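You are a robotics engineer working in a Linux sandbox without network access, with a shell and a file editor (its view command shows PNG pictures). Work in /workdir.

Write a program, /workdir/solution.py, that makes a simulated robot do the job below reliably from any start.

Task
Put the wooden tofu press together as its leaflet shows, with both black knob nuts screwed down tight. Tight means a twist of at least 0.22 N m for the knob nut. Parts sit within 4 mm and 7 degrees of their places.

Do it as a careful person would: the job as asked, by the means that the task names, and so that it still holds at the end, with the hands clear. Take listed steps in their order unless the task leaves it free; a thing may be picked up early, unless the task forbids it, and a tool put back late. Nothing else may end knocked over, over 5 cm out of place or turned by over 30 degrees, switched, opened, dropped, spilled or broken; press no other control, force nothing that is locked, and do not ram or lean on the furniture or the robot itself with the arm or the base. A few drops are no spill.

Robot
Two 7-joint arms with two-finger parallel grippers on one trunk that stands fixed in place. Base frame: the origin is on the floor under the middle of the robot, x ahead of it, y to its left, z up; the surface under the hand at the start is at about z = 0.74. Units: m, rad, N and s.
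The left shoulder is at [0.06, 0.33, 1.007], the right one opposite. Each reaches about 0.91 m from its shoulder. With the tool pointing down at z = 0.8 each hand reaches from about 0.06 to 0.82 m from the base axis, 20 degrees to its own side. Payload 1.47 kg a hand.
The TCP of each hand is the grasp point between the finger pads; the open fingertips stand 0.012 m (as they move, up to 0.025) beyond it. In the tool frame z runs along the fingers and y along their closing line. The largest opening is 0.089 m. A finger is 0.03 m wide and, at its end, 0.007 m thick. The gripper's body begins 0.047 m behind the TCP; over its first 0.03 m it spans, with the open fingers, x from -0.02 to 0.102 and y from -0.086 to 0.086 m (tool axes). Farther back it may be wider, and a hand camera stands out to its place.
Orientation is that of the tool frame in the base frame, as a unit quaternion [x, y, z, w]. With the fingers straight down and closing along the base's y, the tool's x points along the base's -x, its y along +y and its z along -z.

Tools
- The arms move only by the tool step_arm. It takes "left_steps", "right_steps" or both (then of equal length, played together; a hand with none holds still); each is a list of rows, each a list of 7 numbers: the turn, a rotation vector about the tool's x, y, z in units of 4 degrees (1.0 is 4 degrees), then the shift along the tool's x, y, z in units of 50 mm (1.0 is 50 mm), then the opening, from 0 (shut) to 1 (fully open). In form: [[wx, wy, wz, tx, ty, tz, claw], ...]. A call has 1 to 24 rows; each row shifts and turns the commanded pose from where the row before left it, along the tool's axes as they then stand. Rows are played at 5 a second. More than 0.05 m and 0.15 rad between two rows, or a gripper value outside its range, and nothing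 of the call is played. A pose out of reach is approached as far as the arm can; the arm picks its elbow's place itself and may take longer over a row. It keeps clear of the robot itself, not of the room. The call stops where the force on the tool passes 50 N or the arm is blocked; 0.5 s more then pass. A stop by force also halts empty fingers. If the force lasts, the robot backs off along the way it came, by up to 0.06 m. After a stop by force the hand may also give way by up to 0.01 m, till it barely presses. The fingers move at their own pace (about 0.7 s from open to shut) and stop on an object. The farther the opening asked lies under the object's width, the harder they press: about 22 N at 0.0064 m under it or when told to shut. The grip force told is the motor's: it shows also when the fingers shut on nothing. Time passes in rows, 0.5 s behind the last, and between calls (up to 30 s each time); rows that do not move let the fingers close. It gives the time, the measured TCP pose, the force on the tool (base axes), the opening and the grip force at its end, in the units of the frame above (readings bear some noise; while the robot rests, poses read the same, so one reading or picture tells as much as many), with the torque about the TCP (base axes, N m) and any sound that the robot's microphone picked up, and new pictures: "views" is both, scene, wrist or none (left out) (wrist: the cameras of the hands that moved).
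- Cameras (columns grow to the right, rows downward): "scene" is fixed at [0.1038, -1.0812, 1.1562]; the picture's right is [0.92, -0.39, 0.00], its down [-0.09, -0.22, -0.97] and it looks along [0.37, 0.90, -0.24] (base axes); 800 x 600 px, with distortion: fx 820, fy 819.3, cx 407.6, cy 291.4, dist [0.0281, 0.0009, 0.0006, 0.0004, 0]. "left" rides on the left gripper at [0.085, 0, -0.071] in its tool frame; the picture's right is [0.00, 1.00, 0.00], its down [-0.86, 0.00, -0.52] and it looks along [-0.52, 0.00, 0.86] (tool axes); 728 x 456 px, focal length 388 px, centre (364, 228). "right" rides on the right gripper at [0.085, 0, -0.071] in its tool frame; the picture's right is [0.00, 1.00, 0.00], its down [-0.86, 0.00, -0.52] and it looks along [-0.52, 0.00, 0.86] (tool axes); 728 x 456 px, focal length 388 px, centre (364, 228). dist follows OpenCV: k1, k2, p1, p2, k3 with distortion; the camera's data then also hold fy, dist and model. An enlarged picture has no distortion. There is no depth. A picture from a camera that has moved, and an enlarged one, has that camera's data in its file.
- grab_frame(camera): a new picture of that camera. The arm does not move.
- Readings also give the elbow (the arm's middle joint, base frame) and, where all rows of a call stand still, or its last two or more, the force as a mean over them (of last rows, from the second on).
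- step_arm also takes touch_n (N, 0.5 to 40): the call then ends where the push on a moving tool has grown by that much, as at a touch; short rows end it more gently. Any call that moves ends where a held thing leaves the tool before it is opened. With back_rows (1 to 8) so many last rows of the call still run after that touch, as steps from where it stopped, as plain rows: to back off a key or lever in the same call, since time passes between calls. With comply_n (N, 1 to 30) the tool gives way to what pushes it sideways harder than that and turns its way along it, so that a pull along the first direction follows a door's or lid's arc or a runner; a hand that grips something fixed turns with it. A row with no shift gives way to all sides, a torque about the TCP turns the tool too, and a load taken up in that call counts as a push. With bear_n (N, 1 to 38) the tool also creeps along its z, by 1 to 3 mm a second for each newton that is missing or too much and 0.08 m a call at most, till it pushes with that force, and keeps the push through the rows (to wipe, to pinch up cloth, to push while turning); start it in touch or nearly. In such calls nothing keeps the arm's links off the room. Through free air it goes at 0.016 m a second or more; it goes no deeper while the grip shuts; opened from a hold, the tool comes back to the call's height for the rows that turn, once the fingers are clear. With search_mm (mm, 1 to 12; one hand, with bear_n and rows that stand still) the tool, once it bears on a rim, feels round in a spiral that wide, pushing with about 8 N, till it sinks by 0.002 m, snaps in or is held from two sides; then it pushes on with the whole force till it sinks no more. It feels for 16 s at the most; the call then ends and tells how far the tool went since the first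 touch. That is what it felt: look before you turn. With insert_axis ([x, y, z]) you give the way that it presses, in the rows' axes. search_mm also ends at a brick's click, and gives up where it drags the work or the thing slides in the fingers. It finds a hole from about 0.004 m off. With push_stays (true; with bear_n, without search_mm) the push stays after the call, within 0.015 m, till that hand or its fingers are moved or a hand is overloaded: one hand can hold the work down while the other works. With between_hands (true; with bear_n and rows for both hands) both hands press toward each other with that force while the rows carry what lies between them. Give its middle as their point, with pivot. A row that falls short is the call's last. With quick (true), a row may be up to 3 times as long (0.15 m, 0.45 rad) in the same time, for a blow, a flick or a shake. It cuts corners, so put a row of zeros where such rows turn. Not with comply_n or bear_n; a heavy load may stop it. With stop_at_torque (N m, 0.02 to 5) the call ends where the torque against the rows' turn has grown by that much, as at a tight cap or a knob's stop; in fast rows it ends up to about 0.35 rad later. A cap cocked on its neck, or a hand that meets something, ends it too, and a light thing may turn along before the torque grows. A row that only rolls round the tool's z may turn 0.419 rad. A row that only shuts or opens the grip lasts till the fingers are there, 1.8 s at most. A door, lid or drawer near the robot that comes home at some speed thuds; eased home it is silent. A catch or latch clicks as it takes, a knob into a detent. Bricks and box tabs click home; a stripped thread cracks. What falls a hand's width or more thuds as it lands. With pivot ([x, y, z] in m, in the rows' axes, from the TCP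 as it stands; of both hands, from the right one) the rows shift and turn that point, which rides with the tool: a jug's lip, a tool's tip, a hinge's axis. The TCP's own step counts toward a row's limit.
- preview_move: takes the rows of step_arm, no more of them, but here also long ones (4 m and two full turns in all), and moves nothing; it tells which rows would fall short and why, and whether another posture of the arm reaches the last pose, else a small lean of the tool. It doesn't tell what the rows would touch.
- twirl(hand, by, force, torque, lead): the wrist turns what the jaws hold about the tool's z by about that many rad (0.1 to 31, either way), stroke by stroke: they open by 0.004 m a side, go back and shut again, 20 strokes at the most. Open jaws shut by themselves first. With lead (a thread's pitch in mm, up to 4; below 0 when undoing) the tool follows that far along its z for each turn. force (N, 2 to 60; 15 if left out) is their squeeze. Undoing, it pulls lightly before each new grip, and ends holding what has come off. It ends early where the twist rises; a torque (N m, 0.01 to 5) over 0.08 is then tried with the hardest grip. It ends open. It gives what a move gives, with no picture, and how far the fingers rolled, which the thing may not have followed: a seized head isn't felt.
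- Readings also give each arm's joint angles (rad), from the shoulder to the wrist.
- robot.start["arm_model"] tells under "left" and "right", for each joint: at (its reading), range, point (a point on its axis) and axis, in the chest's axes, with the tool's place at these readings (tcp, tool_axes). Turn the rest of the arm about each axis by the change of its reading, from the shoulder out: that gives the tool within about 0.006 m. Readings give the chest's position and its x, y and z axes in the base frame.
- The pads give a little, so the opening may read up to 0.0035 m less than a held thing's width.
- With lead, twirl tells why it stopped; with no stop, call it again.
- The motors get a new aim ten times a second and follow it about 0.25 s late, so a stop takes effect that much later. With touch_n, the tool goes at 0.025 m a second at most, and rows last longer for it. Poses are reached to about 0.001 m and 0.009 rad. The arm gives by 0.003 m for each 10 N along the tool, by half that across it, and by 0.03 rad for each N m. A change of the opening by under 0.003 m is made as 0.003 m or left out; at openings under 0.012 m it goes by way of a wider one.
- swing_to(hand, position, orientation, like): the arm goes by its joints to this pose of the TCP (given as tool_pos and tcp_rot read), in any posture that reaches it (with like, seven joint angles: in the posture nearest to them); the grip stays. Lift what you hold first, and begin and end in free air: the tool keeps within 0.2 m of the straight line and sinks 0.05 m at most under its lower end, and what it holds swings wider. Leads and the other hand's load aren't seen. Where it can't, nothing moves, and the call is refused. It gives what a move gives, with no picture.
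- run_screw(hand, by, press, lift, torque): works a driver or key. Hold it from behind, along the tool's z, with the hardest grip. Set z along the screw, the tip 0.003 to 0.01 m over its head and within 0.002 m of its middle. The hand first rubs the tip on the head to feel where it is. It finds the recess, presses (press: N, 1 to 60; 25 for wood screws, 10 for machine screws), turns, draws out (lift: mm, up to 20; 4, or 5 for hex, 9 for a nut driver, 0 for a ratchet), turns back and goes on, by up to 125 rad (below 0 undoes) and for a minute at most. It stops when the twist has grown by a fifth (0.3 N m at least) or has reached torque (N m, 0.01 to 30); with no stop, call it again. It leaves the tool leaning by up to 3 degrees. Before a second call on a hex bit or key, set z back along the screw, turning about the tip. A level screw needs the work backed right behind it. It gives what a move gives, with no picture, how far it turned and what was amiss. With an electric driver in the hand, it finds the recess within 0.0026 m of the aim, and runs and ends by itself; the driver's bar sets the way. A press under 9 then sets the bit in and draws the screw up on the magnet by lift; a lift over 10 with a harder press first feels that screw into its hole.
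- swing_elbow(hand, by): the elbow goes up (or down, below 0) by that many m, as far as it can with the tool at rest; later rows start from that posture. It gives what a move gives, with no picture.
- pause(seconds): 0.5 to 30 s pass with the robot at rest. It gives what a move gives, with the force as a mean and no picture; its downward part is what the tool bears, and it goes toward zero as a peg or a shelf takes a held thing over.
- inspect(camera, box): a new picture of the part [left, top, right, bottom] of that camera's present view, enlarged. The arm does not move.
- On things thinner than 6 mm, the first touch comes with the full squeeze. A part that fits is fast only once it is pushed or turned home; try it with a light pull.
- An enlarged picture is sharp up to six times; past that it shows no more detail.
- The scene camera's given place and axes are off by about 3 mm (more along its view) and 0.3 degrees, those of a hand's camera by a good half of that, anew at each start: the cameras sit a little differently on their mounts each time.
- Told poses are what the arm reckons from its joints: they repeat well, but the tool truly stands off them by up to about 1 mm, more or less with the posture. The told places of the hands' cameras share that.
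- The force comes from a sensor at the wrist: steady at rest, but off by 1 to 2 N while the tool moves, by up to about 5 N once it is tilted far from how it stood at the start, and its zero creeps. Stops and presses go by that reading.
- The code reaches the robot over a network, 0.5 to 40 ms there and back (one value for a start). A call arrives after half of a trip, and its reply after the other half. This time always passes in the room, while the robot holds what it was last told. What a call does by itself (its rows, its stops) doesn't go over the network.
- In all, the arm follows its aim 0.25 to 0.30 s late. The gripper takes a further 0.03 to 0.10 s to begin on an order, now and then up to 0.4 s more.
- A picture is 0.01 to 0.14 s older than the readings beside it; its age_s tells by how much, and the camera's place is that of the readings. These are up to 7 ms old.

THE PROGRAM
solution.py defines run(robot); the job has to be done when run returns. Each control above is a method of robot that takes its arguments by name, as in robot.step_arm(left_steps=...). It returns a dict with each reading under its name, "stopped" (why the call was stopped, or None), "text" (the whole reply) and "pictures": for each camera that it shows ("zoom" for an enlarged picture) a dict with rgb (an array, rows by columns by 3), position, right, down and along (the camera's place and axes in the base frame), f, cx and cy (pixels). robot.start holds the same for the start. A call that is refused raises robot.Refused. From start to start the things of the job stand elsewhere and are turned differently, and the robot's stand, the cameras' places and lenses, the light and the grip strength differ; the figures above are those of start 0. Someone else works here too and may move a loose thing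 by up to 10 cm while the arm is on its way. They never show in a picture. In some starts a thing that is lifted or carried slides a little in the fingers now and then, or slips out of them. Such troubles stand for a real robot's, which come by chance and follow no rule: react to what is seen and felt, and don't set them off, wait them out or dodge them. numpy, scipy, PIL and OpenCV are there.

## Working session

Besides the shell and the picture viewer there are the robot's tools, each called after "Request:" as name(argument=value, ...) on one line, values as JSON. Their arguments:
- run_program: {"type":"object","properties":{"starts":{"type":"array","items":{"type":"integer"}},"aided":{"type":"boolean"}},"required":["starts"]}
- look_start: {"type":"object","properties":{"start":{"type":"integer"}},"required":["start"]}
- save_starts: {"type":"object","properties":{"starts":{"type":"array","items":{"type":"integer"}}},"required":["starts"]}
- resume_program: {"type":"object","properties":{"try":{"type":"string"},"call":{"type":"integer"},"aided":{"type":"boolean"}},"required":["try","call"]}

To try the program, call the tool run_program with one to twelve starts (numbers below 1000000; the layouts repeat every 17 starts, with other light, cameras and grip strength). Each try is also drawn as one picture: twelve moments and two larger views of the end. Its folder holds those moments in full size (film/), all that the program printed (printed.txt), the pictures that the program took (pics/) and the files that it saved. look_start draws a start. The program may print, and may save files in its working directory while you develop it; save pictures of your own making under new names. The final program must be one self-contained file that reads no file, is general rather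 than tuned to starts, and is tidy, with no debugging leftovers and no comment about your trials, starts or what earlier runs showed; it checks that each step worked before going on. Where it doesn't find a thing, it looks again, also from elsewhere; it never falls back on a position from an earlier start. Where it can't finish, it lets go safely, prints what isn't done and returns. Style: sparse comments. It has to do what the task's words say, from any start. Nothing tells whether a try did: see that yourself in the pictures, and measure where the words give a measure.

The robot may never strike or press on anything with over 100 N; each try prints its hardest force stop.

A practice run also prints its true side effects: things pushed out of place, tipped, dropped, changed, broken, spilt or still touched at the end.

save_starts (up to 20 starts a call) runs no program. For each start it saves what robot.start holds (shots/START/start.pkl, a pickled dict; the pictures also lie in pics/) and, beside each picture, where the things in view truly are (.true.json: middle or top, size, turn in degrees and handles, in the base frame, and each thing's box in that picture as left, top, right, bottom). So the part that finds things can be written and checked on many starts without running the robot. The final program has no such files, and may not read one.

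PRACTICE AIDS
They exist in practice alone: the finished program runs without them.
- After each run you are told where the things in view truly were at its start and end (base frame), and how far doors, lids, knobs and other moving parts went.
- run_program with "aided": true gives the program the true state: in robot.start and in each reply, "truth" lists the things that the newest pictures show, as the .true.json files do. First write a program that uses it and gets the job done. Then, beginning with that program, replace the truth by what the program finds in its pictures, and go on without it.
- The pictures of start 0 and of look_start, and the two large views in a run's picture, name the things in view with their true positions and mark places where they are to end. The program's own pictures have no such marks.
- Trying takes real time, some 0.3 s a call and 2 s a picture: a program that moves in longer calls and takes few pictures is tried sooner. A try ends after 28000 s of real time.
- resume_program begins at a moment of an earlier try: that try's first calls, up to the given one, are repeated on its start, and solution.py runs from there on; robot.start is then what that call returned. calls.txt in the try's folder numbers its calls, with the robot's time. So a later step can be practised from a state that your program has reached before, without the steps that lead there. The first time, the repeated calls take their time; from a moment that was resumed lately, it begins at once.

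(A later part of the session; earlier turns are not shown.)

Request:
run_program(starts=[74,75,76,77,78,79])

```text
start 74: the program ran to its end; ended at 1566 s after 919 calls; force stops 0; side effects: none; picture: runs/066_start74/film.png
truly, at the start (base frame, m): tofu press base middle [0.721, 0.112, 0.811], turned 111.0 degrees; ribbed drain board middle [0.496, 0.374, 0.749], turned 69.0 degrees; grooved side board middle [0.692, 0.355, 0.779], turned -90.0 degrees; end board middle [0.644, 0.305, 0.774], turned -90.0 degrees; grooved side board middle [0.74, 0.355, 0.779], turned -90.0 degrees; end board middle [0.644, 0.405, 0.774], turned -90.0 degrees; pressing lid middle [0.564, 0.056, 0.767], turned 98.0 degrees; round pressing block middle [0.864, -0.149, 0.753], turned 35.0 degrees; stop sleeve middle [0.723, -0.133, 0.79], turned 100.0 degrees; stop sleeve middle [0.735, -0.196, 0.79], turned 100.0 degrees; cross bar middle [0.473, 0.135, 0.749], turned -101.0 degrees; knob nut middle [0.592, -0.068, 0.749], turned 12.0 degrees; knob nut middle [0.524, -0.062, 0.749], turned 73.0 degrees; baked mooncake middle [0.577, -0.345, 0.761], turned -100.0 degrees
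truly, at the end (base frame, m): tofu press base middle [0.717, 0.124, 0.811], turned 110.0 degrees; grooved side board middle [0.751, 0.136, 0.785], turned -70.0 degrees; end board middle [0.739, 0.063, 0.79], turned 20.0 degrees; grooved side board middle [0.683, 0.111, 0.785], turned 110.0 degrees; end board middle [0.696, 0.184, 0.79], turned -160.0 degrees; pressing lid middle [0.719, 0.124, 0.804], turned 110.0 degrees; round pressing block middle [0.719, 0.123, 0.831], turned 41.0 degrees; stop sleeve middle [0.681, 0.223, 0.804], turned 34.0 degrees; stop sleeve middle [0.753, 0.025, 0.804], turned -179.0 degrees; cross bar middle [0.716, 0.124, 0.854], turned 110.0 degrees; knob nut middle [0.681, 0.223, 0.872], turned 32.0 degrees; knob nut middle [0.753, 0.025, 0.872], turned 137.0 degrees; silver divider middle [0.617, 0.635, 0.784], turned -90.0 degrees; silver divider middle [0.652, 0.635, 0.784], turned -90.0 degrees
The press is together and both knob nuts are tight.

start 75: the program ran to its end; ended at 1613 s after 847 calls; force stops 0; side effects: none; picture: runs/066_start75/film.png
truly, at the start (base frame, m): tofu press base middle [0.703, 0.058, 0.811], turned -113.0 degrees; ribbed drain board middle [0.512, 0.337, 0.749], turned -101.0 degrees; grooved side board middle [0.725, 0.309, 0.779], turned -87.0 degrees; end board middle [0.679, 0.256, 0.774], turned -87.0 degrees; grooved side board middle [0.773, 0.311, 0.779], turned -87.0 degrees; end board middle [0.675, 0.356, 0.774], turned -87.0 degrees; pressing lid middle [0.523, -0.17, 0.767], turned 65.0 degrees; round pressing block middle [0.886, -0.25, 0.753], turned 101.0 degrees; stop sleeve middle [0.732, -0.152, 0.79], turned 95.0 degrees; stop sleeve middle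 [0.738, -0.216, 0.79], turned 95.0 degrees; cross bar middle [0.547, 0.133, 0.749], turned 91.0 degrees; knob nut middle [0.611, -0.238, 0.749], turned 100.0 degrees; knob nut middle [0.77, -0.303, 0.749], turned 173.0 degrees; baked mooncake middle [0.577, -0.395, 0.761], turned -100.0 degrees; cooling board middle [0.622, -0.395, 0.745], turned -90.0 degrees; green tea mooncake middle [0.667, -0.395, 0.761], turned -75.0 degrees
truly, at the end (base frame, m): tofu press base middle [0.695, 0.068, 0.811], turned -109.0 degrees; grooved side board middle [0.661, 0.08, 0.785], turned 71.0 degrees; end board middle [0.673, 0.007, 0.79], turned -19.0 degrees; grooved side board middle [0.729, 0.056, 0.785], turned -109.0 degrees; end board middle [0.717, 0.129, 0.79], turned 161.0 degrees; pressing lid middle [0.695, 0.068, 0.804], turned 71.0 degrees; round pressing block middle [0.695, 0.068, 0.831], turned 156.0 degrees; stop sleeve middle [0.73, 0.167, 0.804], turned 61.0 degrees; stop sleeve middle [0.661, -0.031, 0.804], turned 121.0 degrees; cross bar middle [0.695, 0.068, 0.854], turned 71.0 degrees; knob nut middle [0.73, 0.167, 0.872], turned 23.0 degrees; knob nut middle [0.66, -0.031, 0.872], turned -126.0 degrees; red gift box left front ear middle [0.502, -0.557, 0.741], turned to -0.0 degrees (shut 90.0, open 0.0); silver divider middle [0.617, 0.585, 0.784], turned -90.0 degrees; red gift box front wall middle [0.501, -0.67, 0.741], turned to 0.0 degrees (shut 90.0, open 0.0); silver divider middle [0.652, 0.585, 0.784], turned -90.0 degrees
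truly, parts that move: red gift box left front ear turns from 90 (shut) to 0 (open) degrees: -0 at the start, -0 to -0 on the way, -0 at the end; red gift box front wall turns from 90 (shut) to 0 (open) degrees: 0 at the start, 0 to 0 on the way, 0 at the end; red gift box left inner wall turns from 90 (shut) to 0 (open) degrees: 0 at the start, 0 to 0 on the way, 0 at the end; red gift box left wall top turns from 90 (shut) to 0 (open) degrees: 0 at the start, 0 to 0 on the way, 0 at the end
The press is together and both knob nuts are tight.

start 76: the program ran to its end; ended at 1462 s after 761 calls; force stops 0; side effects: none; picture: runs/066_start76/film.png
truly, at the start (base frame, m): tofu press base middle [0.659, 0.034, 0.811], turned -78.0 degrees; ribbed drain board middle [0.5, 0.332, 0.749], turned 43.0 degrees; grooved side board middle [0.662, 0.288, 0.779], turned -103.0 degrees; end board middle [0.604, 0.25, 0.774], turned -103.0 degrees; grooved side board middle [0.709, 0.277, 0.779], turned -103.0 degrees; end board middle [0.627, 0.348, 0.774], turned -103.0 degrees; pressing lid middle [0.479, -0.237, 0.767], turned 90.0 degrees; round pressing block middle [0.428, -0.1, 0.753], turned -172.0 degrees; stop sleeve middle [0.602, -0.154, 0.79], turned 96.0 degrees; stop sleeve middle [0.609, -0.218, 0.79], turned 96.0 degrees; cross bar middle [0.482, 0.123, 0.749], turned -90.0 degrees; knob nut middle [0.527, -0.047, 0.749], turned -179.0 degrees; knob nut middle [0.691, -0.226, 0.749], turned 132.0 degrees; green peg stand middle [0.606, -0.186, 0.755], turned -84.0 degrees; baked mooncake middle [0.527, -0.395, 0.761], turned -100.0 degrees; cooling board middle [0.572, -0.395, 0.745], turned -90.0 degrees
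truly, at the end (base frame, m): tofu press base middle [0.658, 0.041, 0.811], turned -81.0 degrees; grooved side board middle [0.694, 0.047, 0.785], turned -81.0 degrees; end board middle [0.648, 0.104, 0.79], turned 9.0 degrees; grooved side board middle [0.622, 0.035, 0.785], turned 99.0 degrees; end board middle [0.669, -0.023, 0.79], turned 9.0 degrees; pressing lid middle [0.658, 0.04, 0.804], turned 99.0 degrees; round pressing block middle [0.658, 0.04, 0.831], turned 108.0 degrees; stop sleeve middle [0.641, 0.145, 0.804], turned 30.0 degrees; stop sleeve middle [0.674, -0.062, 0.804], turned -149.0 degrees; cross bar middle [0.658, 0.042, 0.854], turned 99.0 degrees; knob nut middle [0.641, 0.145, 0.872], turned 151.0 degrees; knob nut middle [0.675, -0.062, 0.872], turned 79.0 degrees; silver divider middle [0.567, 0.585, 0.784], turned -90.0 degrees; silver divider middle [0.602, 0.585, 0.784], turned -90.0 degrees; baked mooncake middle [0.527, -0.395, 0.761], turned -100.0 degrees; red gift box left inner wall middle [0.535, -0.49, 0.741], turned to 0.0 degrees (shut 90.0, open 0.0)
truly, parts that move: red gift box left inner wall turns from 90 (shut) to 0 (open) degrees: 0 at the start, 0 to 0 on the way, 0 at the end
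The press is together and both knob nuts are tight.

start 77: the program ran to its end; ended at 1420 s after 732 calls; force stops 0; side effects: none; picture: runs/066_start77/film.png
truly, at the start (base frame, m): tofu press base middle [0.686, 0.08, 0.811], turned 87.0 degrees; ribbed drain board middle [0.486, 0.346, 0.749], turned -106.0 degrees; grooved side board middle [0.668, 0.339, 0.779], turned -104.0 degrees; end board middle [0.609, 0.303, 0.774], turned -104.0 degrees; grooved side board middle [0.715, 0.327, 0.779], turned -104.0 degrees; end board middle [0.634, 0.399, 0.774], turned -104.0 degrees; pressing lid middle [0.562, -0.213, 0.767], turned 151.0 degrees; round pressing block middle [0.84, -0.168, 0.753], turned 91.0 degrees; stop sleeve middle [0.692, -0.113, 0.79], turned 76.0 degrees; stop sleeve middle [0.676, -0.175, 0.79], turned 76.0 degrees; cross bar middle [0.524, 0.08, 0.749], turned -67.0 degrees; knob nut middle [0.516, -0.074, 0.749], turned -101.0 degrees; knob nut middle [0.74, -0.266, 0.749], turned -158.0 degrees; baked mooncake middle [0.527, -0.345, 0.761], turned -100.0 degrees; cooling board middle [0.572, -0.345, 0.745], turned -90.0 degrees; green tea mooncake middle [0.617, -0.345, 0.761], turned -75.0 degrees
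truly, at the end (base frame, m): tofu press base middle [0.685, 0.082, 0.811], turned 87.0 degrees; grooved side board middle [0.721, 0.08, 0.785], turned -93.0 degrees; end board middle [0.682, 0.017, 0.79], turned 177.0 degrees; grooved side board middle [0.649, 0.083, 0.785], turned 87.0 degrees; end board middle [0.689, 0.146, 0.79], turned 177.0 degrees; pressing lid middle [0.685, 0.082, 0.804], turned 87.0 degrees; round pressing block middle [0.685, 0.083, 0.831], turned 72.0 degrees; stop sleeve middle [0.69, 0.186, 0.804], turned -18.0 degrees; stop sleeve middle [0.679, -0.022, 0.804], turned -168.0 degrees; cross bar middle [0.685, 0.083, 0.854], turned 87.0 degrees; knob nut middle [0.69, 0.187, 0.872], turned 53.0 degrees; knob nut middle [0.679, -0.023, 0.872], turned -50.0 degrees; red gift box left front ear middle [0.451, -0.507, 0.741], turned to -0.0 degrees (shut 90.0, open 0.0); red gift box front wall middle [0.451, -0.62, 0.741], turned to 0.0 degrees (shut 90.0, open 0.0); silver divider middle [0.567, 0.635, 0.784], turned -90.0 degrees; silver divider middle [0.602, 0.635, 0.784], turned -90.0 degrees
truly, parts that move: red gift box left front ear turns from 90 (shut) to 0 (open) degrees: -0 at the start, -0 to -0 on the way, -0 at the end; red gift box front wall turns from 90 (shut) to 0 (open) degrees: 0 at the start, 0 to 0 on the way, 0 at the end; red gift box left inner wall turns from 90 (shut) to 0 (open) degrees: 0 at the start, 0 to 0 on the way, 0 at the end; red gift box left outer wall turns from 90 (shut) to 0 (open) degrees: -0 at the start, -0 to -0 on the way, -0 at the end
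The press is together and both knob nuts are tight.

start 78: the program ran to its end; ended at 1845 s after 1034 calls; force stops 0; side effects: none; picture: runs/066_start78/film.png
truly, at the start (base frame, m): tofu press base middle [0.696, 0.151, 0.811], turned 2.0 degrees; ribbed drain board middle [0.535, 0.366, 0.749], turned 2.0 degrees; grooved side board middle [0.692, 0.361, 0.779], turned -98.0 degrees; end board middle [0.637, 0.318, 0.774], turned -98.0 degrees; grooved side board middle [0.739, 0.354, 0.779], turned -98.0 degrees; end board middle [0.651, 0.417, 0.774], turned -98.0 degrees; pressing lid middle [0.562, -0.161, 0.767], turned 117.0 degrees; round pressing block middle [0.63, -0.038, 0.753], turned -3.0 degrees; stop sleeve middle [0.753, -0.134, 0.79], turned 97.0 degrees; stop sleeve middle [0.761, -0.197, 0.79], turned 97.0 degrees; cross bar middle [0.5, 0.192, 0.749], turned -81.0 degrees; knob nut middle [0.667, -0.186, 0.749], turned 29.0 degrees; knob nut middle [0.809, -0.064, 0.749], turned 115.0 degrees; green drying rack middle [0.692, 0.361, 0.751], turned -98.0 degrees; baked mooncake middle [0.577, -0.345, 0.761], turned -100.0 degrees; cooling board middle [0.622, -0.345, 0.745], turned -90.0 degrees
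truly, at the end (base frame, m): tofu press base middle [0.692, 0.163, 0.811], turned 3.0 degrees; grooved side board middle [0.69, 0.199, 0.785], turned 3.0 degrees; end board middle [0.627, 0.159, 0.79], turned -88.0 degrees; grooved side board middle [0.694, 0.127, 0.785], turned -177.0 degrees; end board middle [0.757, 0.167, 0.79], turned 92.0 degrees; pressing lid middle [0.693, 0.163, 0.804], turned 3.0 degrees; round pressing block middle [0.693, 0.163, 0.831], turned 16.0 degrees; stop sleeve middle [0.797, 0.169, 0.804], turned 108.0 degrees; stop sleeve middle [0.587, 0.158, 0.804], turned 146.0 degrees; cross bar middle [0.692, 0.164, 0.854], turned -176.0 degrees; knob nut middle [0.587, 0.157, 0.872], turned 58.0 degrees; knob nut middle [0.797, 0.17, 0.872], turned 44.0 degrees; silver divider middle [0.617, 0.635, 0.784], turned -90.0 degrees; red gift box left outer wall middle [0.585, -0.501, 0.741], turned to -0.0 degrees (shut 90.0, open 0.0); red gift box left wall top middle [0.585, -0.471, 0.741], turned to 0.0 degrees (shut 90.0, open 0.0)
truly, parts that move: red gift box left outer wall turns from 90 (shut) to 0 (open) degrees: -0 at the start, -0 to -0 on the way, -0 at the end; red gift box left inner wall turns from 90 (shut) to 0 (open) degrees: 0 at the start, 0 to 0 on the way, 0 at the end; red gift box left front ear turns from 90 (shut) to 0 (open) degrees: -0 at the start, -0 to -0 on the way, -0 at the end; red gift box left wall top turns from 90 (shut) to 0 (open) degrees: 0 at the start, 0 to 0 on the way, 0 at the end
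Trouble: the drain board slipped out of the fingers
Trouble: the fingers did not close on the knob nut
The press is together and both knob nuts are tight.

start 79: the program ran to its end; ended at 1575 s after 812 calls; force stops 0; side effects: none; picture: runs/066_start79/film.png
truly, at the start (base frame, m): tofu press base middle [0.522, 0.145, 0.811], turned 97.0 degrees; ribbed drain board middle [0.424, 0.386, 0.749], turned -141.0 degrees; grooved side board middle [0.587, 0.401, 0.779], turned -102.0 degrees; end board middle [0.53, 0.362, 0.774], turned -102.0 degrees; grooved side board middle [0.634, 0.392, 0.779], turned -102.0 degrees; end board middle [0.55, 0.46, 0.774], turned -102.0 degrees; pressing lid middle [0.351, -0.063, 0.767], turned -86.0 degrees; round pressing block middle [0.648, 0.08, 0.753], turned -123.0 degrees; stop sleeve middle [0.483, -0.095, 0.79], turned 111.0 degrees; stop sleeve middle [0.506, -0.155, 0.79], turned 111.0 degrees; cross bar middle [0.339, 0.169, 0.749], turned -82.0 degrees; knob nut middle [0.342, -0.208, 0.749], turned 135.0 degrees; knob nut middle [0.719, -0.143, 0.749], turned 168.0 degrees; green peg stand middle [0.494, -0.125, 0.755], turned -69.0 degrees; baked mooncake middle [0.427, -0.295, 0.761], turned -100.0 degrees; green tea mooncake middle [0.517, -0.295, 0.761], turned -75.0 degrees
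truly, at the end (base frame, m): tofu press base middle [0.512, 0.14, 0.811], turned 94.0 degrees; grooved side board middle [0.476, 0.138, 0.785], turned 94.0 degrees; end board middle [0.517, 0.075, 0.79], turned -176.0 degrees; grooved side board middle [0.548, 0.143, 0.785], turned -86.0 degrees; end board middle [0.507, 0.206, 0.79], turned -176.0 degrees; pressing lid middle [0.513, 0.139, 0.804], turned -86.0 degrees; round pressing block middle [0.513, 0.138, 0.831], turned -73.0 degrees; stop sleeve middle [0.505, 0.245, 0.804], turned -21.0 degrees; stop sleeve middle [0.519, 0.035, 0.804], turned -175.0 degrees; cross bar middle [0.513, 0.139, 0.854], turned -86.0 degrees; knob nut middle [0.505, 0.245, 0.872], turned 104.0 degrees; knob nut middle [0.52, 0.035, 0.872], turned -91.0 degrees; silver divider middle [0.467, 0.685, 0.784], turned -90.0 degrees; red gift box front wall middle [0.35, -0.57, 0.741], turned to 0.0 degrees (shut 90.0, open 0.0); red gift box left front ear middle [0.351, -0.457, 0.741], turned to -0.0 degrees (shut 90.0, open 0.0); red gift box middle [0.435, -0.57, 0.741], turned -90.0 degrees
truly, parts that move: red gift box front wall turns from 90 (shut) to 0 (open) degrees: 0 at the start, 0 to 0 on the way, 0 at the end; red gift box left front ear turns from 90 (shut) to 0 (open) degrees: -0 at the start, -0 to -0 on the way, -0 at the end; red gift box left wall top turns from 90 (shut) to 0 (open) degrees: 0 at the start, 0 to 0 on the way, 0 at the end
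The press is together and both knob nuts are tight.
```

View /workdir/runs/066_start78/film.png

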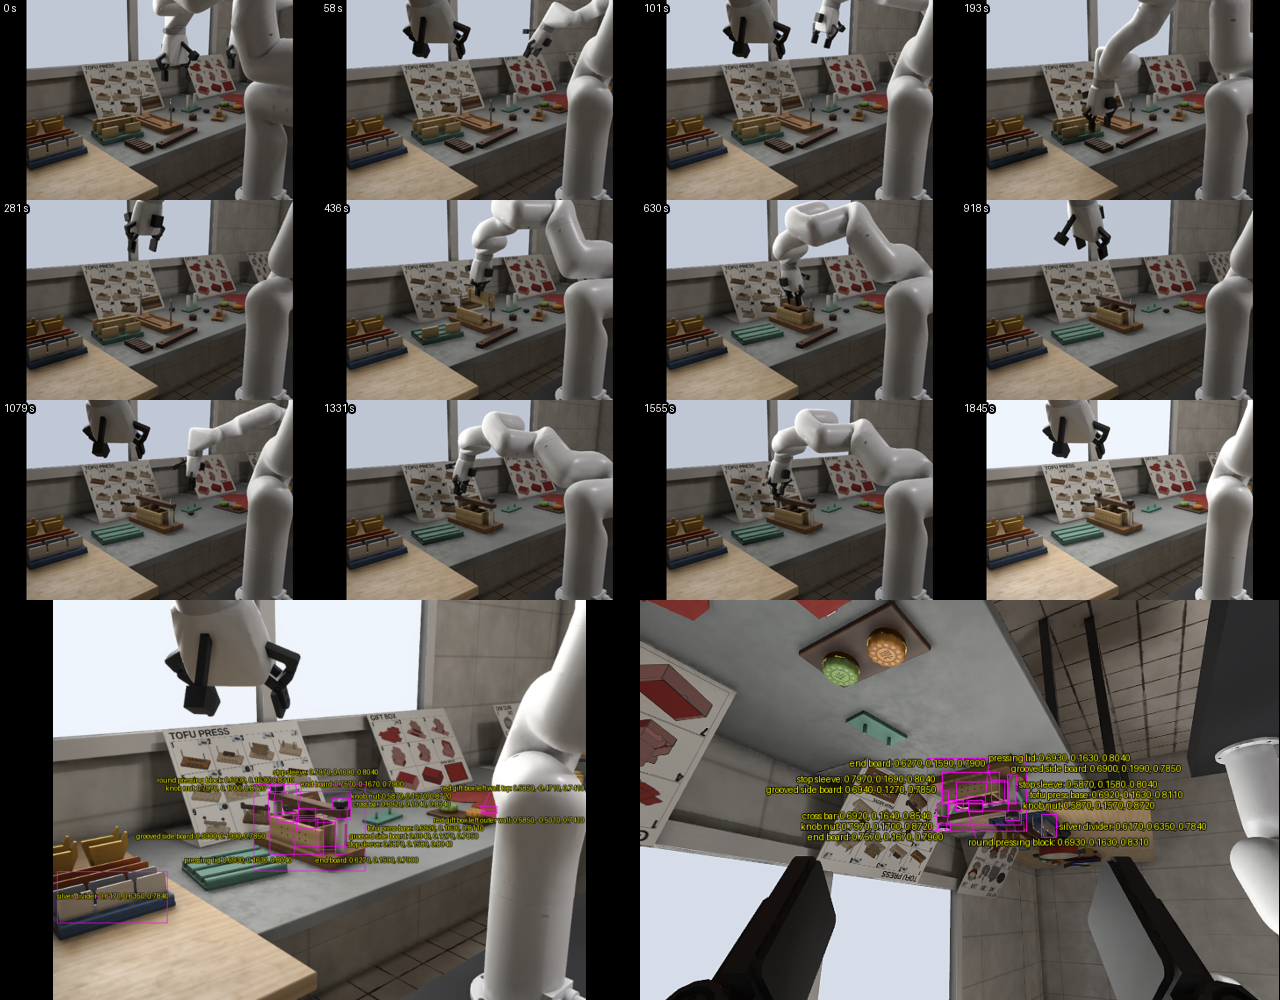

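```bash
cd /workdir; cat src/g_scene.py
```

```text
# ---------------------------------------------------------------- what stands where

FREE = (0.02, 0.02, 0.01, 0.03, 0.03, 0.3)
SLIDING = (0.01, 0.01, 0.003, 0.004, 0.004, 0.1)
SEATED = (2 * MM, 2 * MM, 3 * MM, 0.03, 0.03, 0.03)
TURNING = (3 * MM, 3 * MM, MM, 0.005, 0.005, 0.1)
RESTING = (0.02, 0.02, 1.5 * MM, 0.002, 0.002, 0.5)
CERTAIN, SURE, LIKELY, FAINT = 0.82, 0.74, 0.58, 0.42


class Thing:
    """seat: its place on the base, once it is in; lost: it has to be looked for; found: it has been, from close by."""

    def __init__(self, kind, T, found=False):
        self.kind, self.T, self.found = kind, T, found
        self.seat, self.tight, self.lost = None, False, False

    @property
    def middle(self):
        return apply(self.T, self.kind.middle)


def calibrate(hand, views, base):
    """Finds how the camera sits on the hand from pictures of the base taken all round."""
    for _ in range(2):
        guesses = [base @ pose((x * MM, y * MM, 0)) for x in (0, -4, 4) for y in (0, -3, 3, -6, 6)]
        fits = [(view, best_of(fit(BASE.shape, T, [view], (), FREE, (5, 2.5, 1.2, 0.7)) for T in guesses))
                for view in views]
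        seen = [(view.tool, inv(view.tool @ hand.camera_fix) @ f.T) for view, f in fits if f.score > 0.65]
        if len(seen) < 3:
            raise Trouble('the base is not clear in the pictures')

        def misfit(x):
            errors = [inv(base @ flat_pose(*x[6:], 0)) @ tool @ nudge(x[:6]) @ T for tool, T in seen]
            errors = [np.r_[E[:3, 3] / (0.35 * MM), turn_vector(E[:3, :3]) / (0.08 * DEG)] for E in errors]
            return np.concatenate([*errors, x[:3] / (2 * MM), x[3:6] / 0.003])

        x = least_squares(misfit, np.zeros(9), x_scale=MM).x
        hand.camera_fix, base = nudge(x[:6]), base @ flat_pose(*x[6:], 0)
    return base


def settled(kind, T, rest):
    """The pose rest, slid and turned along the table to where T is."""
    spin = 0 if kind.round and abs(rest[2, 2]) > 0.9 else spin_of(T[:3, :3] @ rest[:3, :3].T)
    middle = apply(rest, kind.middle)
    return shifted(swung(rest, middle, Z * spin), (apply(T, kind.middle) - middle) * (1, 1, 0))


def squared(kind, T, within):
    """T with one of its axes set plumb, if that takes less than the angle given."""
    if kind.round:
        T = T @ about(Z, np.arctan2(T[2, 1], T[2, 0]) / DEG)
    up = max((*T[:3, :3].T, *-T[:3, :3].T), key=lambda axis: axis[2])
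    angle = np.arccos(min(up[2], 1))
    return swung(T, apply(T, kind.middle), unit(np.cross(up, Z)) * angle) if angle < within else T


def lowest(kind, T):
    return apply(T, kind.shape.skin)[:, 2].min()


def fallen(kind, T):
    """Where a part that is let go at T comes to rest: one that leans falls upright over its lowest edge."""
    if not 0.4 < T[2, 2] < 0.99:
        return T
    skin = apply(T, kind.shape.skin)
    return swung(T, skin[skin[:, 2].argmin()], unit(np.cross(T[:3, 2], Z)) * np.arccos(T[2, 2]))


def levelled(kind, T):
    """T set right down on the table or a holder, if it nearly lies there."""
    T = squared(kind, T, 3 * DEG)
    drop = min(TABLE + np.array([0, 9, RACK_TOP]) * MM - lowest(kind, T), key=abs)
    return shifted(T, drop * Z) if drop > -3 * MM else T


class Scene:
    def __init__(self):
        self.things, self.base, self.leaflet, self.holders = [], None, [], []
        self.clutter, self.area, self.bare = np.zeros((3, *MAP.size), np.uint8)

    def of(self, kind):
        return [thing for thing in self.things if thing.kind is kind]

    def parts(self):
        return [thing for kind in STEPS for thing in self.of(kind)]

    def seated(self, kind):
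        return [thing for thing in self.of(kind) if thing.seat is not None]

    def wanting(self):
        return [kind for kind in STEPS if len(self.seated(kind)) < kind.count]

    def on_base(self, point):
        return np.less(np.abs(apply(inv(self.base.T), point)[:2]), (0.125, 0.06)).all()

    def strays(self):
        """Parts that lie on the base but not in their seats."""
        return [thing for thing in self.parts() if thing.seat is None and self.on_base(thing.middle)]

    def seat_poses(self, kind, k):
        twins = [about(Z, angle) for angle in range(0, 360, 15)] if kind is NUT else kind.twins
        return [self.base.T @ kind.seats[k] @ twin for twin in twins]

    def free_seats(self, kind):
        return {k: seat for k, seat in enumerate(kind.seats) if k not in [thing.seat for thing in self.of(kind)]}

    def shapes(self, *without):
        return [(thing.kind.shape, thing.T) for thing in self.things if thing not in without]

    def bulk(self, *without):
        return self.shapes(*without) + self.leaflet

    def heights(self, *without):
        return Heights(self.bulk(*without) + self.holders, self.clutter)

    def occluders(self, thing, T):
        near = [(shape, S) for shape, S in self.shapes(thing) if norm(S[:2, 3] - T[:2, 3]) < 0.3]
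        racked = thing.kind in (SIDE, END) and T[2, 2] > 0.99 and abs(T[2, 3] - TABLE - thing.kind.floor) < 3 * MM
        return near + [(SLOT, T)] * int(racked)

    def fit(self, thing, views, T, loose=RESTING, **options):
        """Fits the thing near T. loose holds for level axes through its middle."""
        frame = pose(apply(T, thing.kind.middle), turn(Z * spin_of(T)))
        within = inv(frame) @ T
        found = fit(Group([(thing.kind.shape, within)]), frame, views, self.occluders(thing, T), loose, **options)
        return found._replace(T=found.T @ within)

    def move_base(self, T):
        before, self.base.T = self.base.T, flat_pose(*T[:2, 3], yaw_of(T))
        for thing in self.things:
            if thing.seat is not None:
                thing.T = self.base.T @ inv(before) @ thing.T

    def press(self):
        """The base and all that stands on it as one shape, and those things."""
        members = [t for t in self.things if t is self.base or t.seat is not None and t.kind is not NUT]
        return Group([(thing.kind.shape, inv(self.base.T) @ thing.T) for thing in members]), members

    def follow_press(self, views):
        """Finds the base again by all that stands on it. Gives its pose as these pictures show it."""
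        press, members = self.press()
        known, others = self.base.T, self.shapes(*members)
        whole = Fit(known, 0, 0)
        steps = sorted(itertools.product(range(-3, 4), repeat=2), key=norm)
        across = [flat_pose(0, 4 * y * MM, 1.5 * yaw * DEG, 0) for y, yaw in steps]
        along = [pose(k * x * MM * X) for x in range(3, 25, 3) for k in (-1, 1)]
        for offsets, reaches in ((across, (5, 2.5, 1.2)), (along, (2.5, 1.2))):
            for guess in [whole.T @ offset for offset in offsets]:
                if whole.score < SURE:
                    found = fit(press, guess, views, others, SLIDING, reaches)
                    whole = max(whole, found, key=lambda f: f.score - 2 * apart(f.T, known)[0])
        self.move_base(whole.T)
        base = self.fit(self.base, views, whole.T, (MM, MM, 1.5 * MM, 0.003, 0.003, 0.01), reaches=(2.5, 1.2), scan=2)
        self.note('base', whole.score, base.score, base.seen)
        self.move_base(base.T if base.score > LIKELY else known)
        if base.score <= LIKELY:
            raise Trouble('the base is not where it was seen')
        return base.T

    def follow_nut(self, nut, view, T):
        """Finds a nut again that has been turned on its rod, and perhaps pushed along with the press."""
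        best = Fit(T, -1, 0)
        for x, y, angle in itertools.product((0, -4, 4, -8, 8), (0, -4, 4, -8, 8), (0, 20, 40)):
            if best.score < SURE + 0.04 * (x == y == 0):
                found = self.fit(nut, [view], T @ flat_pose(x * MM, y * MM, angle * DEG, 0), TURNING, scan=2)
                best = best_of([best, found])
        return best

    def seat_of(self, kind, T):
        """The seat that a part at T is in, or None."""
        leeway = {END: 7, NUT: 8}.get(kind, 4) * MM
        for k, seat in enumerate(kind.seats):
            off = inv(self.base.T @ seat) @ T
            shift = apply(off, kind.middle) - kind.middle + 4 * MM * Z * (kind is NUT)
            tipped = min(np.arccos(np.clip(off[2, 2] * twin[2, 2], -1, 1)) for twin in kind.twins)
            turned = 0 if kind.folds > 2 else min(apart(off, twin)[1] for twin in kind.twins)
            level = abs(off[2, 0]) * kind.half[0] < 3.5 * MM
            if norm(shift[:2]) < 4 * MM and abs(shift[2]) < leeway and max(tipped, turned) < 0.1 and level:
                return k
        return None

    def fit_at_seat(self, thing, views, seat):
        """The fit of the thing in the seat at that pose, unless it fits clearly better stuck on the way in."""
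        found = self.fit(thing, views, seat, SEATED, scan=3)
        if found.score > 0.9:
            return found
        stuck = [self.fit(thing, views, seat @ off, SEATED, scan=3) for off in thing.kind.stuck]
        return best_of([found] + [f for f in stuck if f.score > found.score + 0.08 and f.seen > found.seen / 2])

    def misplaced(self, things, views):
        """Those of the things that the pictures don't show in their seats, with their fits."""
        try:
            change = self.follow_press(views) @ inv(self.base.T)
        except Trouble:
            change = np.eye(4)
        for thing in things:
            found = self.fit_at_seat(thing, views, change @ self.base.T @ thing.kind.seats[thing.seat])
            self.note('seated', thing, found, change @ self.base.T @ thing.kind.seats[thing.seat])
            if found.score < LIKELY or self.seat_of(thing.kind, inv(change) @ found.T) != thing.seat:
                yield thing, found._replace(T=inv(change) @ found.T)

    def merit(self, thing, views, T):
        """How surely the pictures show the thing at T."""
        kind, others, rated = thing.kind, self.occluders(thing, T), []
        for view in views:
            way = view.camera[:3, 3] - apply(T, kind.middle)
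            seen = len(visible_edges(view, kind.shape, T, others)[0])
            rated.append((seen * (seen > 30) * unit(way)[2] ** 4 / norm(way) ** 3, view))
        rated = [pair for pair in sorted(rated, key=first, reverse=True)[:3] if pair[0] > 0]
        if not rated:
            return 0.0
        weights, views = zip(*rated)
        fits = [self.fit(thing, [view], T, [1.5 * MM] * 3 + [0.006] * 3, reaches=(3, 1.5, 0.7)) for view in views]
        merit = np.average([f.score for f in fits], weights=weights)
        merit -= 0.5 * max(0.5 - colour_match(kind, T, views, others), 0)
        return merit - 0.5 * max(0.8 - bare_round(kind.shape, T, views, self.bulk(thing)), 0)

    def collides(self, thing, T):
        skin = thing.kind.shape.skin
        return any(shape.holds(apply(inv(S) @ T, skin), -3 * MM) for shape, S in self.shapes(thing))

    def refined(self, thing, views, T):
        """Merit and pose of the thing, slid and turned along the table from T."""
        kind, found = thing.kind, []
        for guess in (T, swung(T, apply(T, kind.middle), Z * np.pi))[:1 + (kind is SIDE and T[2, 2] > 0.99)]:
            fitted = self.fit(thing, views, guess, scan=3 * (len(views) == 1)).T
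            found.append((self.merit(thing, views, fitted), settled(kind, fitted, guess)))
        return max(found, key=first)

    def candidates(self, kind, views):
        """Merits and poses of the places where the pictures may show such a part as it is laid out, the best first."""
        search = Search(views, WORK, self.bulk())
        guesses = search.best(kind, pose((TABLE + kind.floor) * Z), yaw_range(kind), kind.count + 3)
        return sorted((self.refined(Thing(kind, None), views, T) for _, T in guesses), key=first, reverse=True)

    def guesses(self, kind, views, grid, count):
        """Poses that the edges in the pictures suggest for a part that stands, or for a round one that lies."""
        search, lying = Search(views, grid, self.bulk()), pose((TABLE + kind.half[0]) * Z) @ about(Y, 90)
        found = search.best(kind, pose((TABLE + kind.floor) * Z), yaw_range(kind), count)
        return [T for _, T in found + (search.best(kind, lying, yaw_range(kind, False), count) if kind.round else [])]

    def spots(self, kind, views):
        """Where a part may be, and how likely that is."""
        likely = Evidence(kind, views, Grid(0.3, 0.92, -0.5, 0.52, 5 * MM), self).likely(5, (0.06, np.pi))
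        rated = [self.refined(Thing(kind, None), views, T) for T in self.guesses(kind, views, WORK, 3)]
        found = [(score, apply(T, kind.middle)) for score, T in likely + [(2 * merit - 1, T) for merit, T in rated]]
        return [(score, spot) for score, spot in found if score > 0.15 and self.bare[MAP.cells(spot)]]

    def locate(self, kind, views, spot):
        """Merit and pose of a part near the spot, however it lies."""
        bounds = np.repeat(spot[:2], 2) + (-0.15, 0.15, -0.15, 0.15)
        evidence = Evidence(kind, views, Grid(*bounds, 3 * MM), self)
        thing, loose, found = Thing(kind, None), [0.006] * 3 + [0.2] * 3, [(0.0, None)]
        heights = self.heights()

        def afloat(T):
            return np.interp(heights.air_under(apply(T, kind.shape.skin)), (2.5 * MM, 10 * MM), (0, 0.3))

        def worth(fitted):
            return weight(fitted) - afloat(fitted.T) * fitted.seen

        def polished(T):
            turned = [T @ twin for twin in kind.lookalikes]
            return max((self.fit(thing, views, T, loose, reaches=(5, 2.5, 1.2, 0.8)) for T in turned), key=worth)

        guesses = [T for _, T in evidence.likely(10, (7 * MM, 0.2))] + self.guesses(kind, views, Grid(*bounds), 2)
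        guesses = [self.fit(thing, views, T, loose, reaches=(8, 4, 2)) for T in guesses]
        fits = [polished(guess.T) for guess in sorted(guesses, key=weight)[-5:]]
        for k, jolt in enumerate(np.random.default_rng(0).normal(size=(140, 6)) * np.repeat((7 * MM, 0.3), 3)):
            if max(fits, key=worth).score > 0.88:
                break
            start = fits[k % 5]
            T = shifted(swung(start.T, apply(start.T, kind.middle), jolt[3:]), jolt[:3] - 3 * MM * Z)
            jolted = self.fit(thing, views, T, loose, reaches=(8, 4, 2, 1.2, 0.8))
            if worth(jolted) > worth(start):
                fits.append(start)
                fits[k % 5] = polished(jolted.T)
        fits += [self.fit_at_seat(thing, views, self.base.T @ seat) for seat in self.free_seats(kind).values()
                 if norm(apply(self.base.T, seat[:3, 3])[:2] - spot[:2]) < 0.08]
        for fitted in fits:
            T = levelled(kind, fitted.T)
            possible = not self.collides(thing, T) or self.seat_of(kind, T) in self.free_seats(kind)
            if possible and apply(T, kind.middle)[0] > 0.3:
                colour = evidence.rate(np.array([T @ pose(kind.middle)]))[0]
                merit = min(self.merit(thing, views, T), fitted.score + 0.1)
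                found.append((merit + 0.2 * min(colour, 0.5) - afloat(fitted.T), T))
        return max(found, key=first)

    def find_leaflet(self, views):
        behind = apply(self.base.T, BASE.shape.skin)[:, 0].max()
        search = Search(views, Grid(behind - 0.04, behind + 0.2, -0.35, 0.45), self.shapes())
        guesses = search.best(LEAFLET, pose(TABLE * Z), np.arange(-110, -69) * DEG, 5)
        loose = (0.02, 0.02, 1.5 * MM, 0.02, 0.02, 0.5)
        T = best_of(fit(LEAFLET.shape, T, views, self.shapes(), loose, (8, 4, 2)) for _, T in guesses).T
        self.leaflet = [(LEAFLET_BULK, flat_pose(*T[:2, 3], yaw_of(T)))]

    def find_holders(self, views):
        search = Search(views, WORK)
        for kind in HOLDERS:
            guesses = [T for _, T in search.best(kind, pose(TABLE * Z), yaw_range(kind), 4)]
            guesses += [flat_pose(*thing.T[:2, 3], yaw_of(thing.T)) for thing in self.of(SIDE) if thing.seat is None]
            merit, T = max((self.refined(Thing(kind, None), views, T) for T in guesses), key=first)
            self.note('holders', merit)
            if merit > (LIKELY if any(shape is kind.shape for shape, _ in self.holders) else FAINT):
                self.holders = [(shape, S) for shape, S in self.holders if shape is not kind.shape] + [(kind.shape, T)]

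    def map_table(self, views):
        """Marks the area between the parts, the bare top round it, and the coloured things that are not parts."""
        MAP.fill(self.area, np.vstack([apply(T, shape.skin) for shape, T in self.shapes() + self.holders]), 1)
        odd, grey, seen = 0, 0, 0
        for view in views:
            image, valid = MAP.warp(view, TABLE + 0.006, self.bulk() + self.holders, 5)
            off = np.abs(tints(image) - view.hand.table_tint)
            odd = odd + (valid & (off[..., :2] > (0.2, 0.09)).any(2))
            grey, seen = grey + (valid & (off < (0.06, 0.04, 0.5)).all(2)), seen + valid
        clutter = cv2.morphologyEx((odd > 0.6 * seen).astype(np.uint8), cv2.MORPH_OPEN, np.ones((3, 3)))
        self.clutter = cv2.dilate(cv2.morphologyEx(clutter, cv2.MORPH_CLOSE, np.ones((13, 13))), np.ones((5, 5)))
        patches = ndimage.label(ndimage.binary_opening((grey > 0.5 * seen) | (self.area > 0), iterations=6))[0]
        top = ndimage.binary_fill_holes(patches == np.bincount(patches[self.area > 0]).argmax())
        self.bare = top & (self.clutter == 0) | (self.area > 0)

    def stop_overs(self, thing, rests):
        """Poses for the thing on the freest places of the table, standing as in one of the rests."""
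        if not rests:
            return []
        kind, heights, places, poses = thing.kind, self.heights(thing), MAP.points(0), []
        room = np.minimum(heights.room(), 2 * ndimage.distance_transform_edt(self.area) * MAP.step)
        room *= places[..., 0] < 0.72
        for _ in range(9):
            x, y, _ = spot = places[np.unravel_index(room.argmax(), room.shape)]
            room[norm(places - spot, axis=2) < 0.07] = 0
            for rest, yaw in itertools.product(rests, np.arange(0, 360, 30) * DEG):
                T = flat_pose(x, y, yaw) @ pose(-rest[:3, :3] @ kind.middle, rest[:3, :3])
                poses.append(shifted(T, (TABLE - lowest(kind, T)) * Z))
        skins = spread(np.array(poses), kind.shape.skin) + 6 * MM * Z
        fitting = (heights.cost(skins) < 1) & self.area[MAP.cells(skins)].all(1)
        return list(itertools.compress(poses, fitting))

    def note(self, *args):
        pass
```

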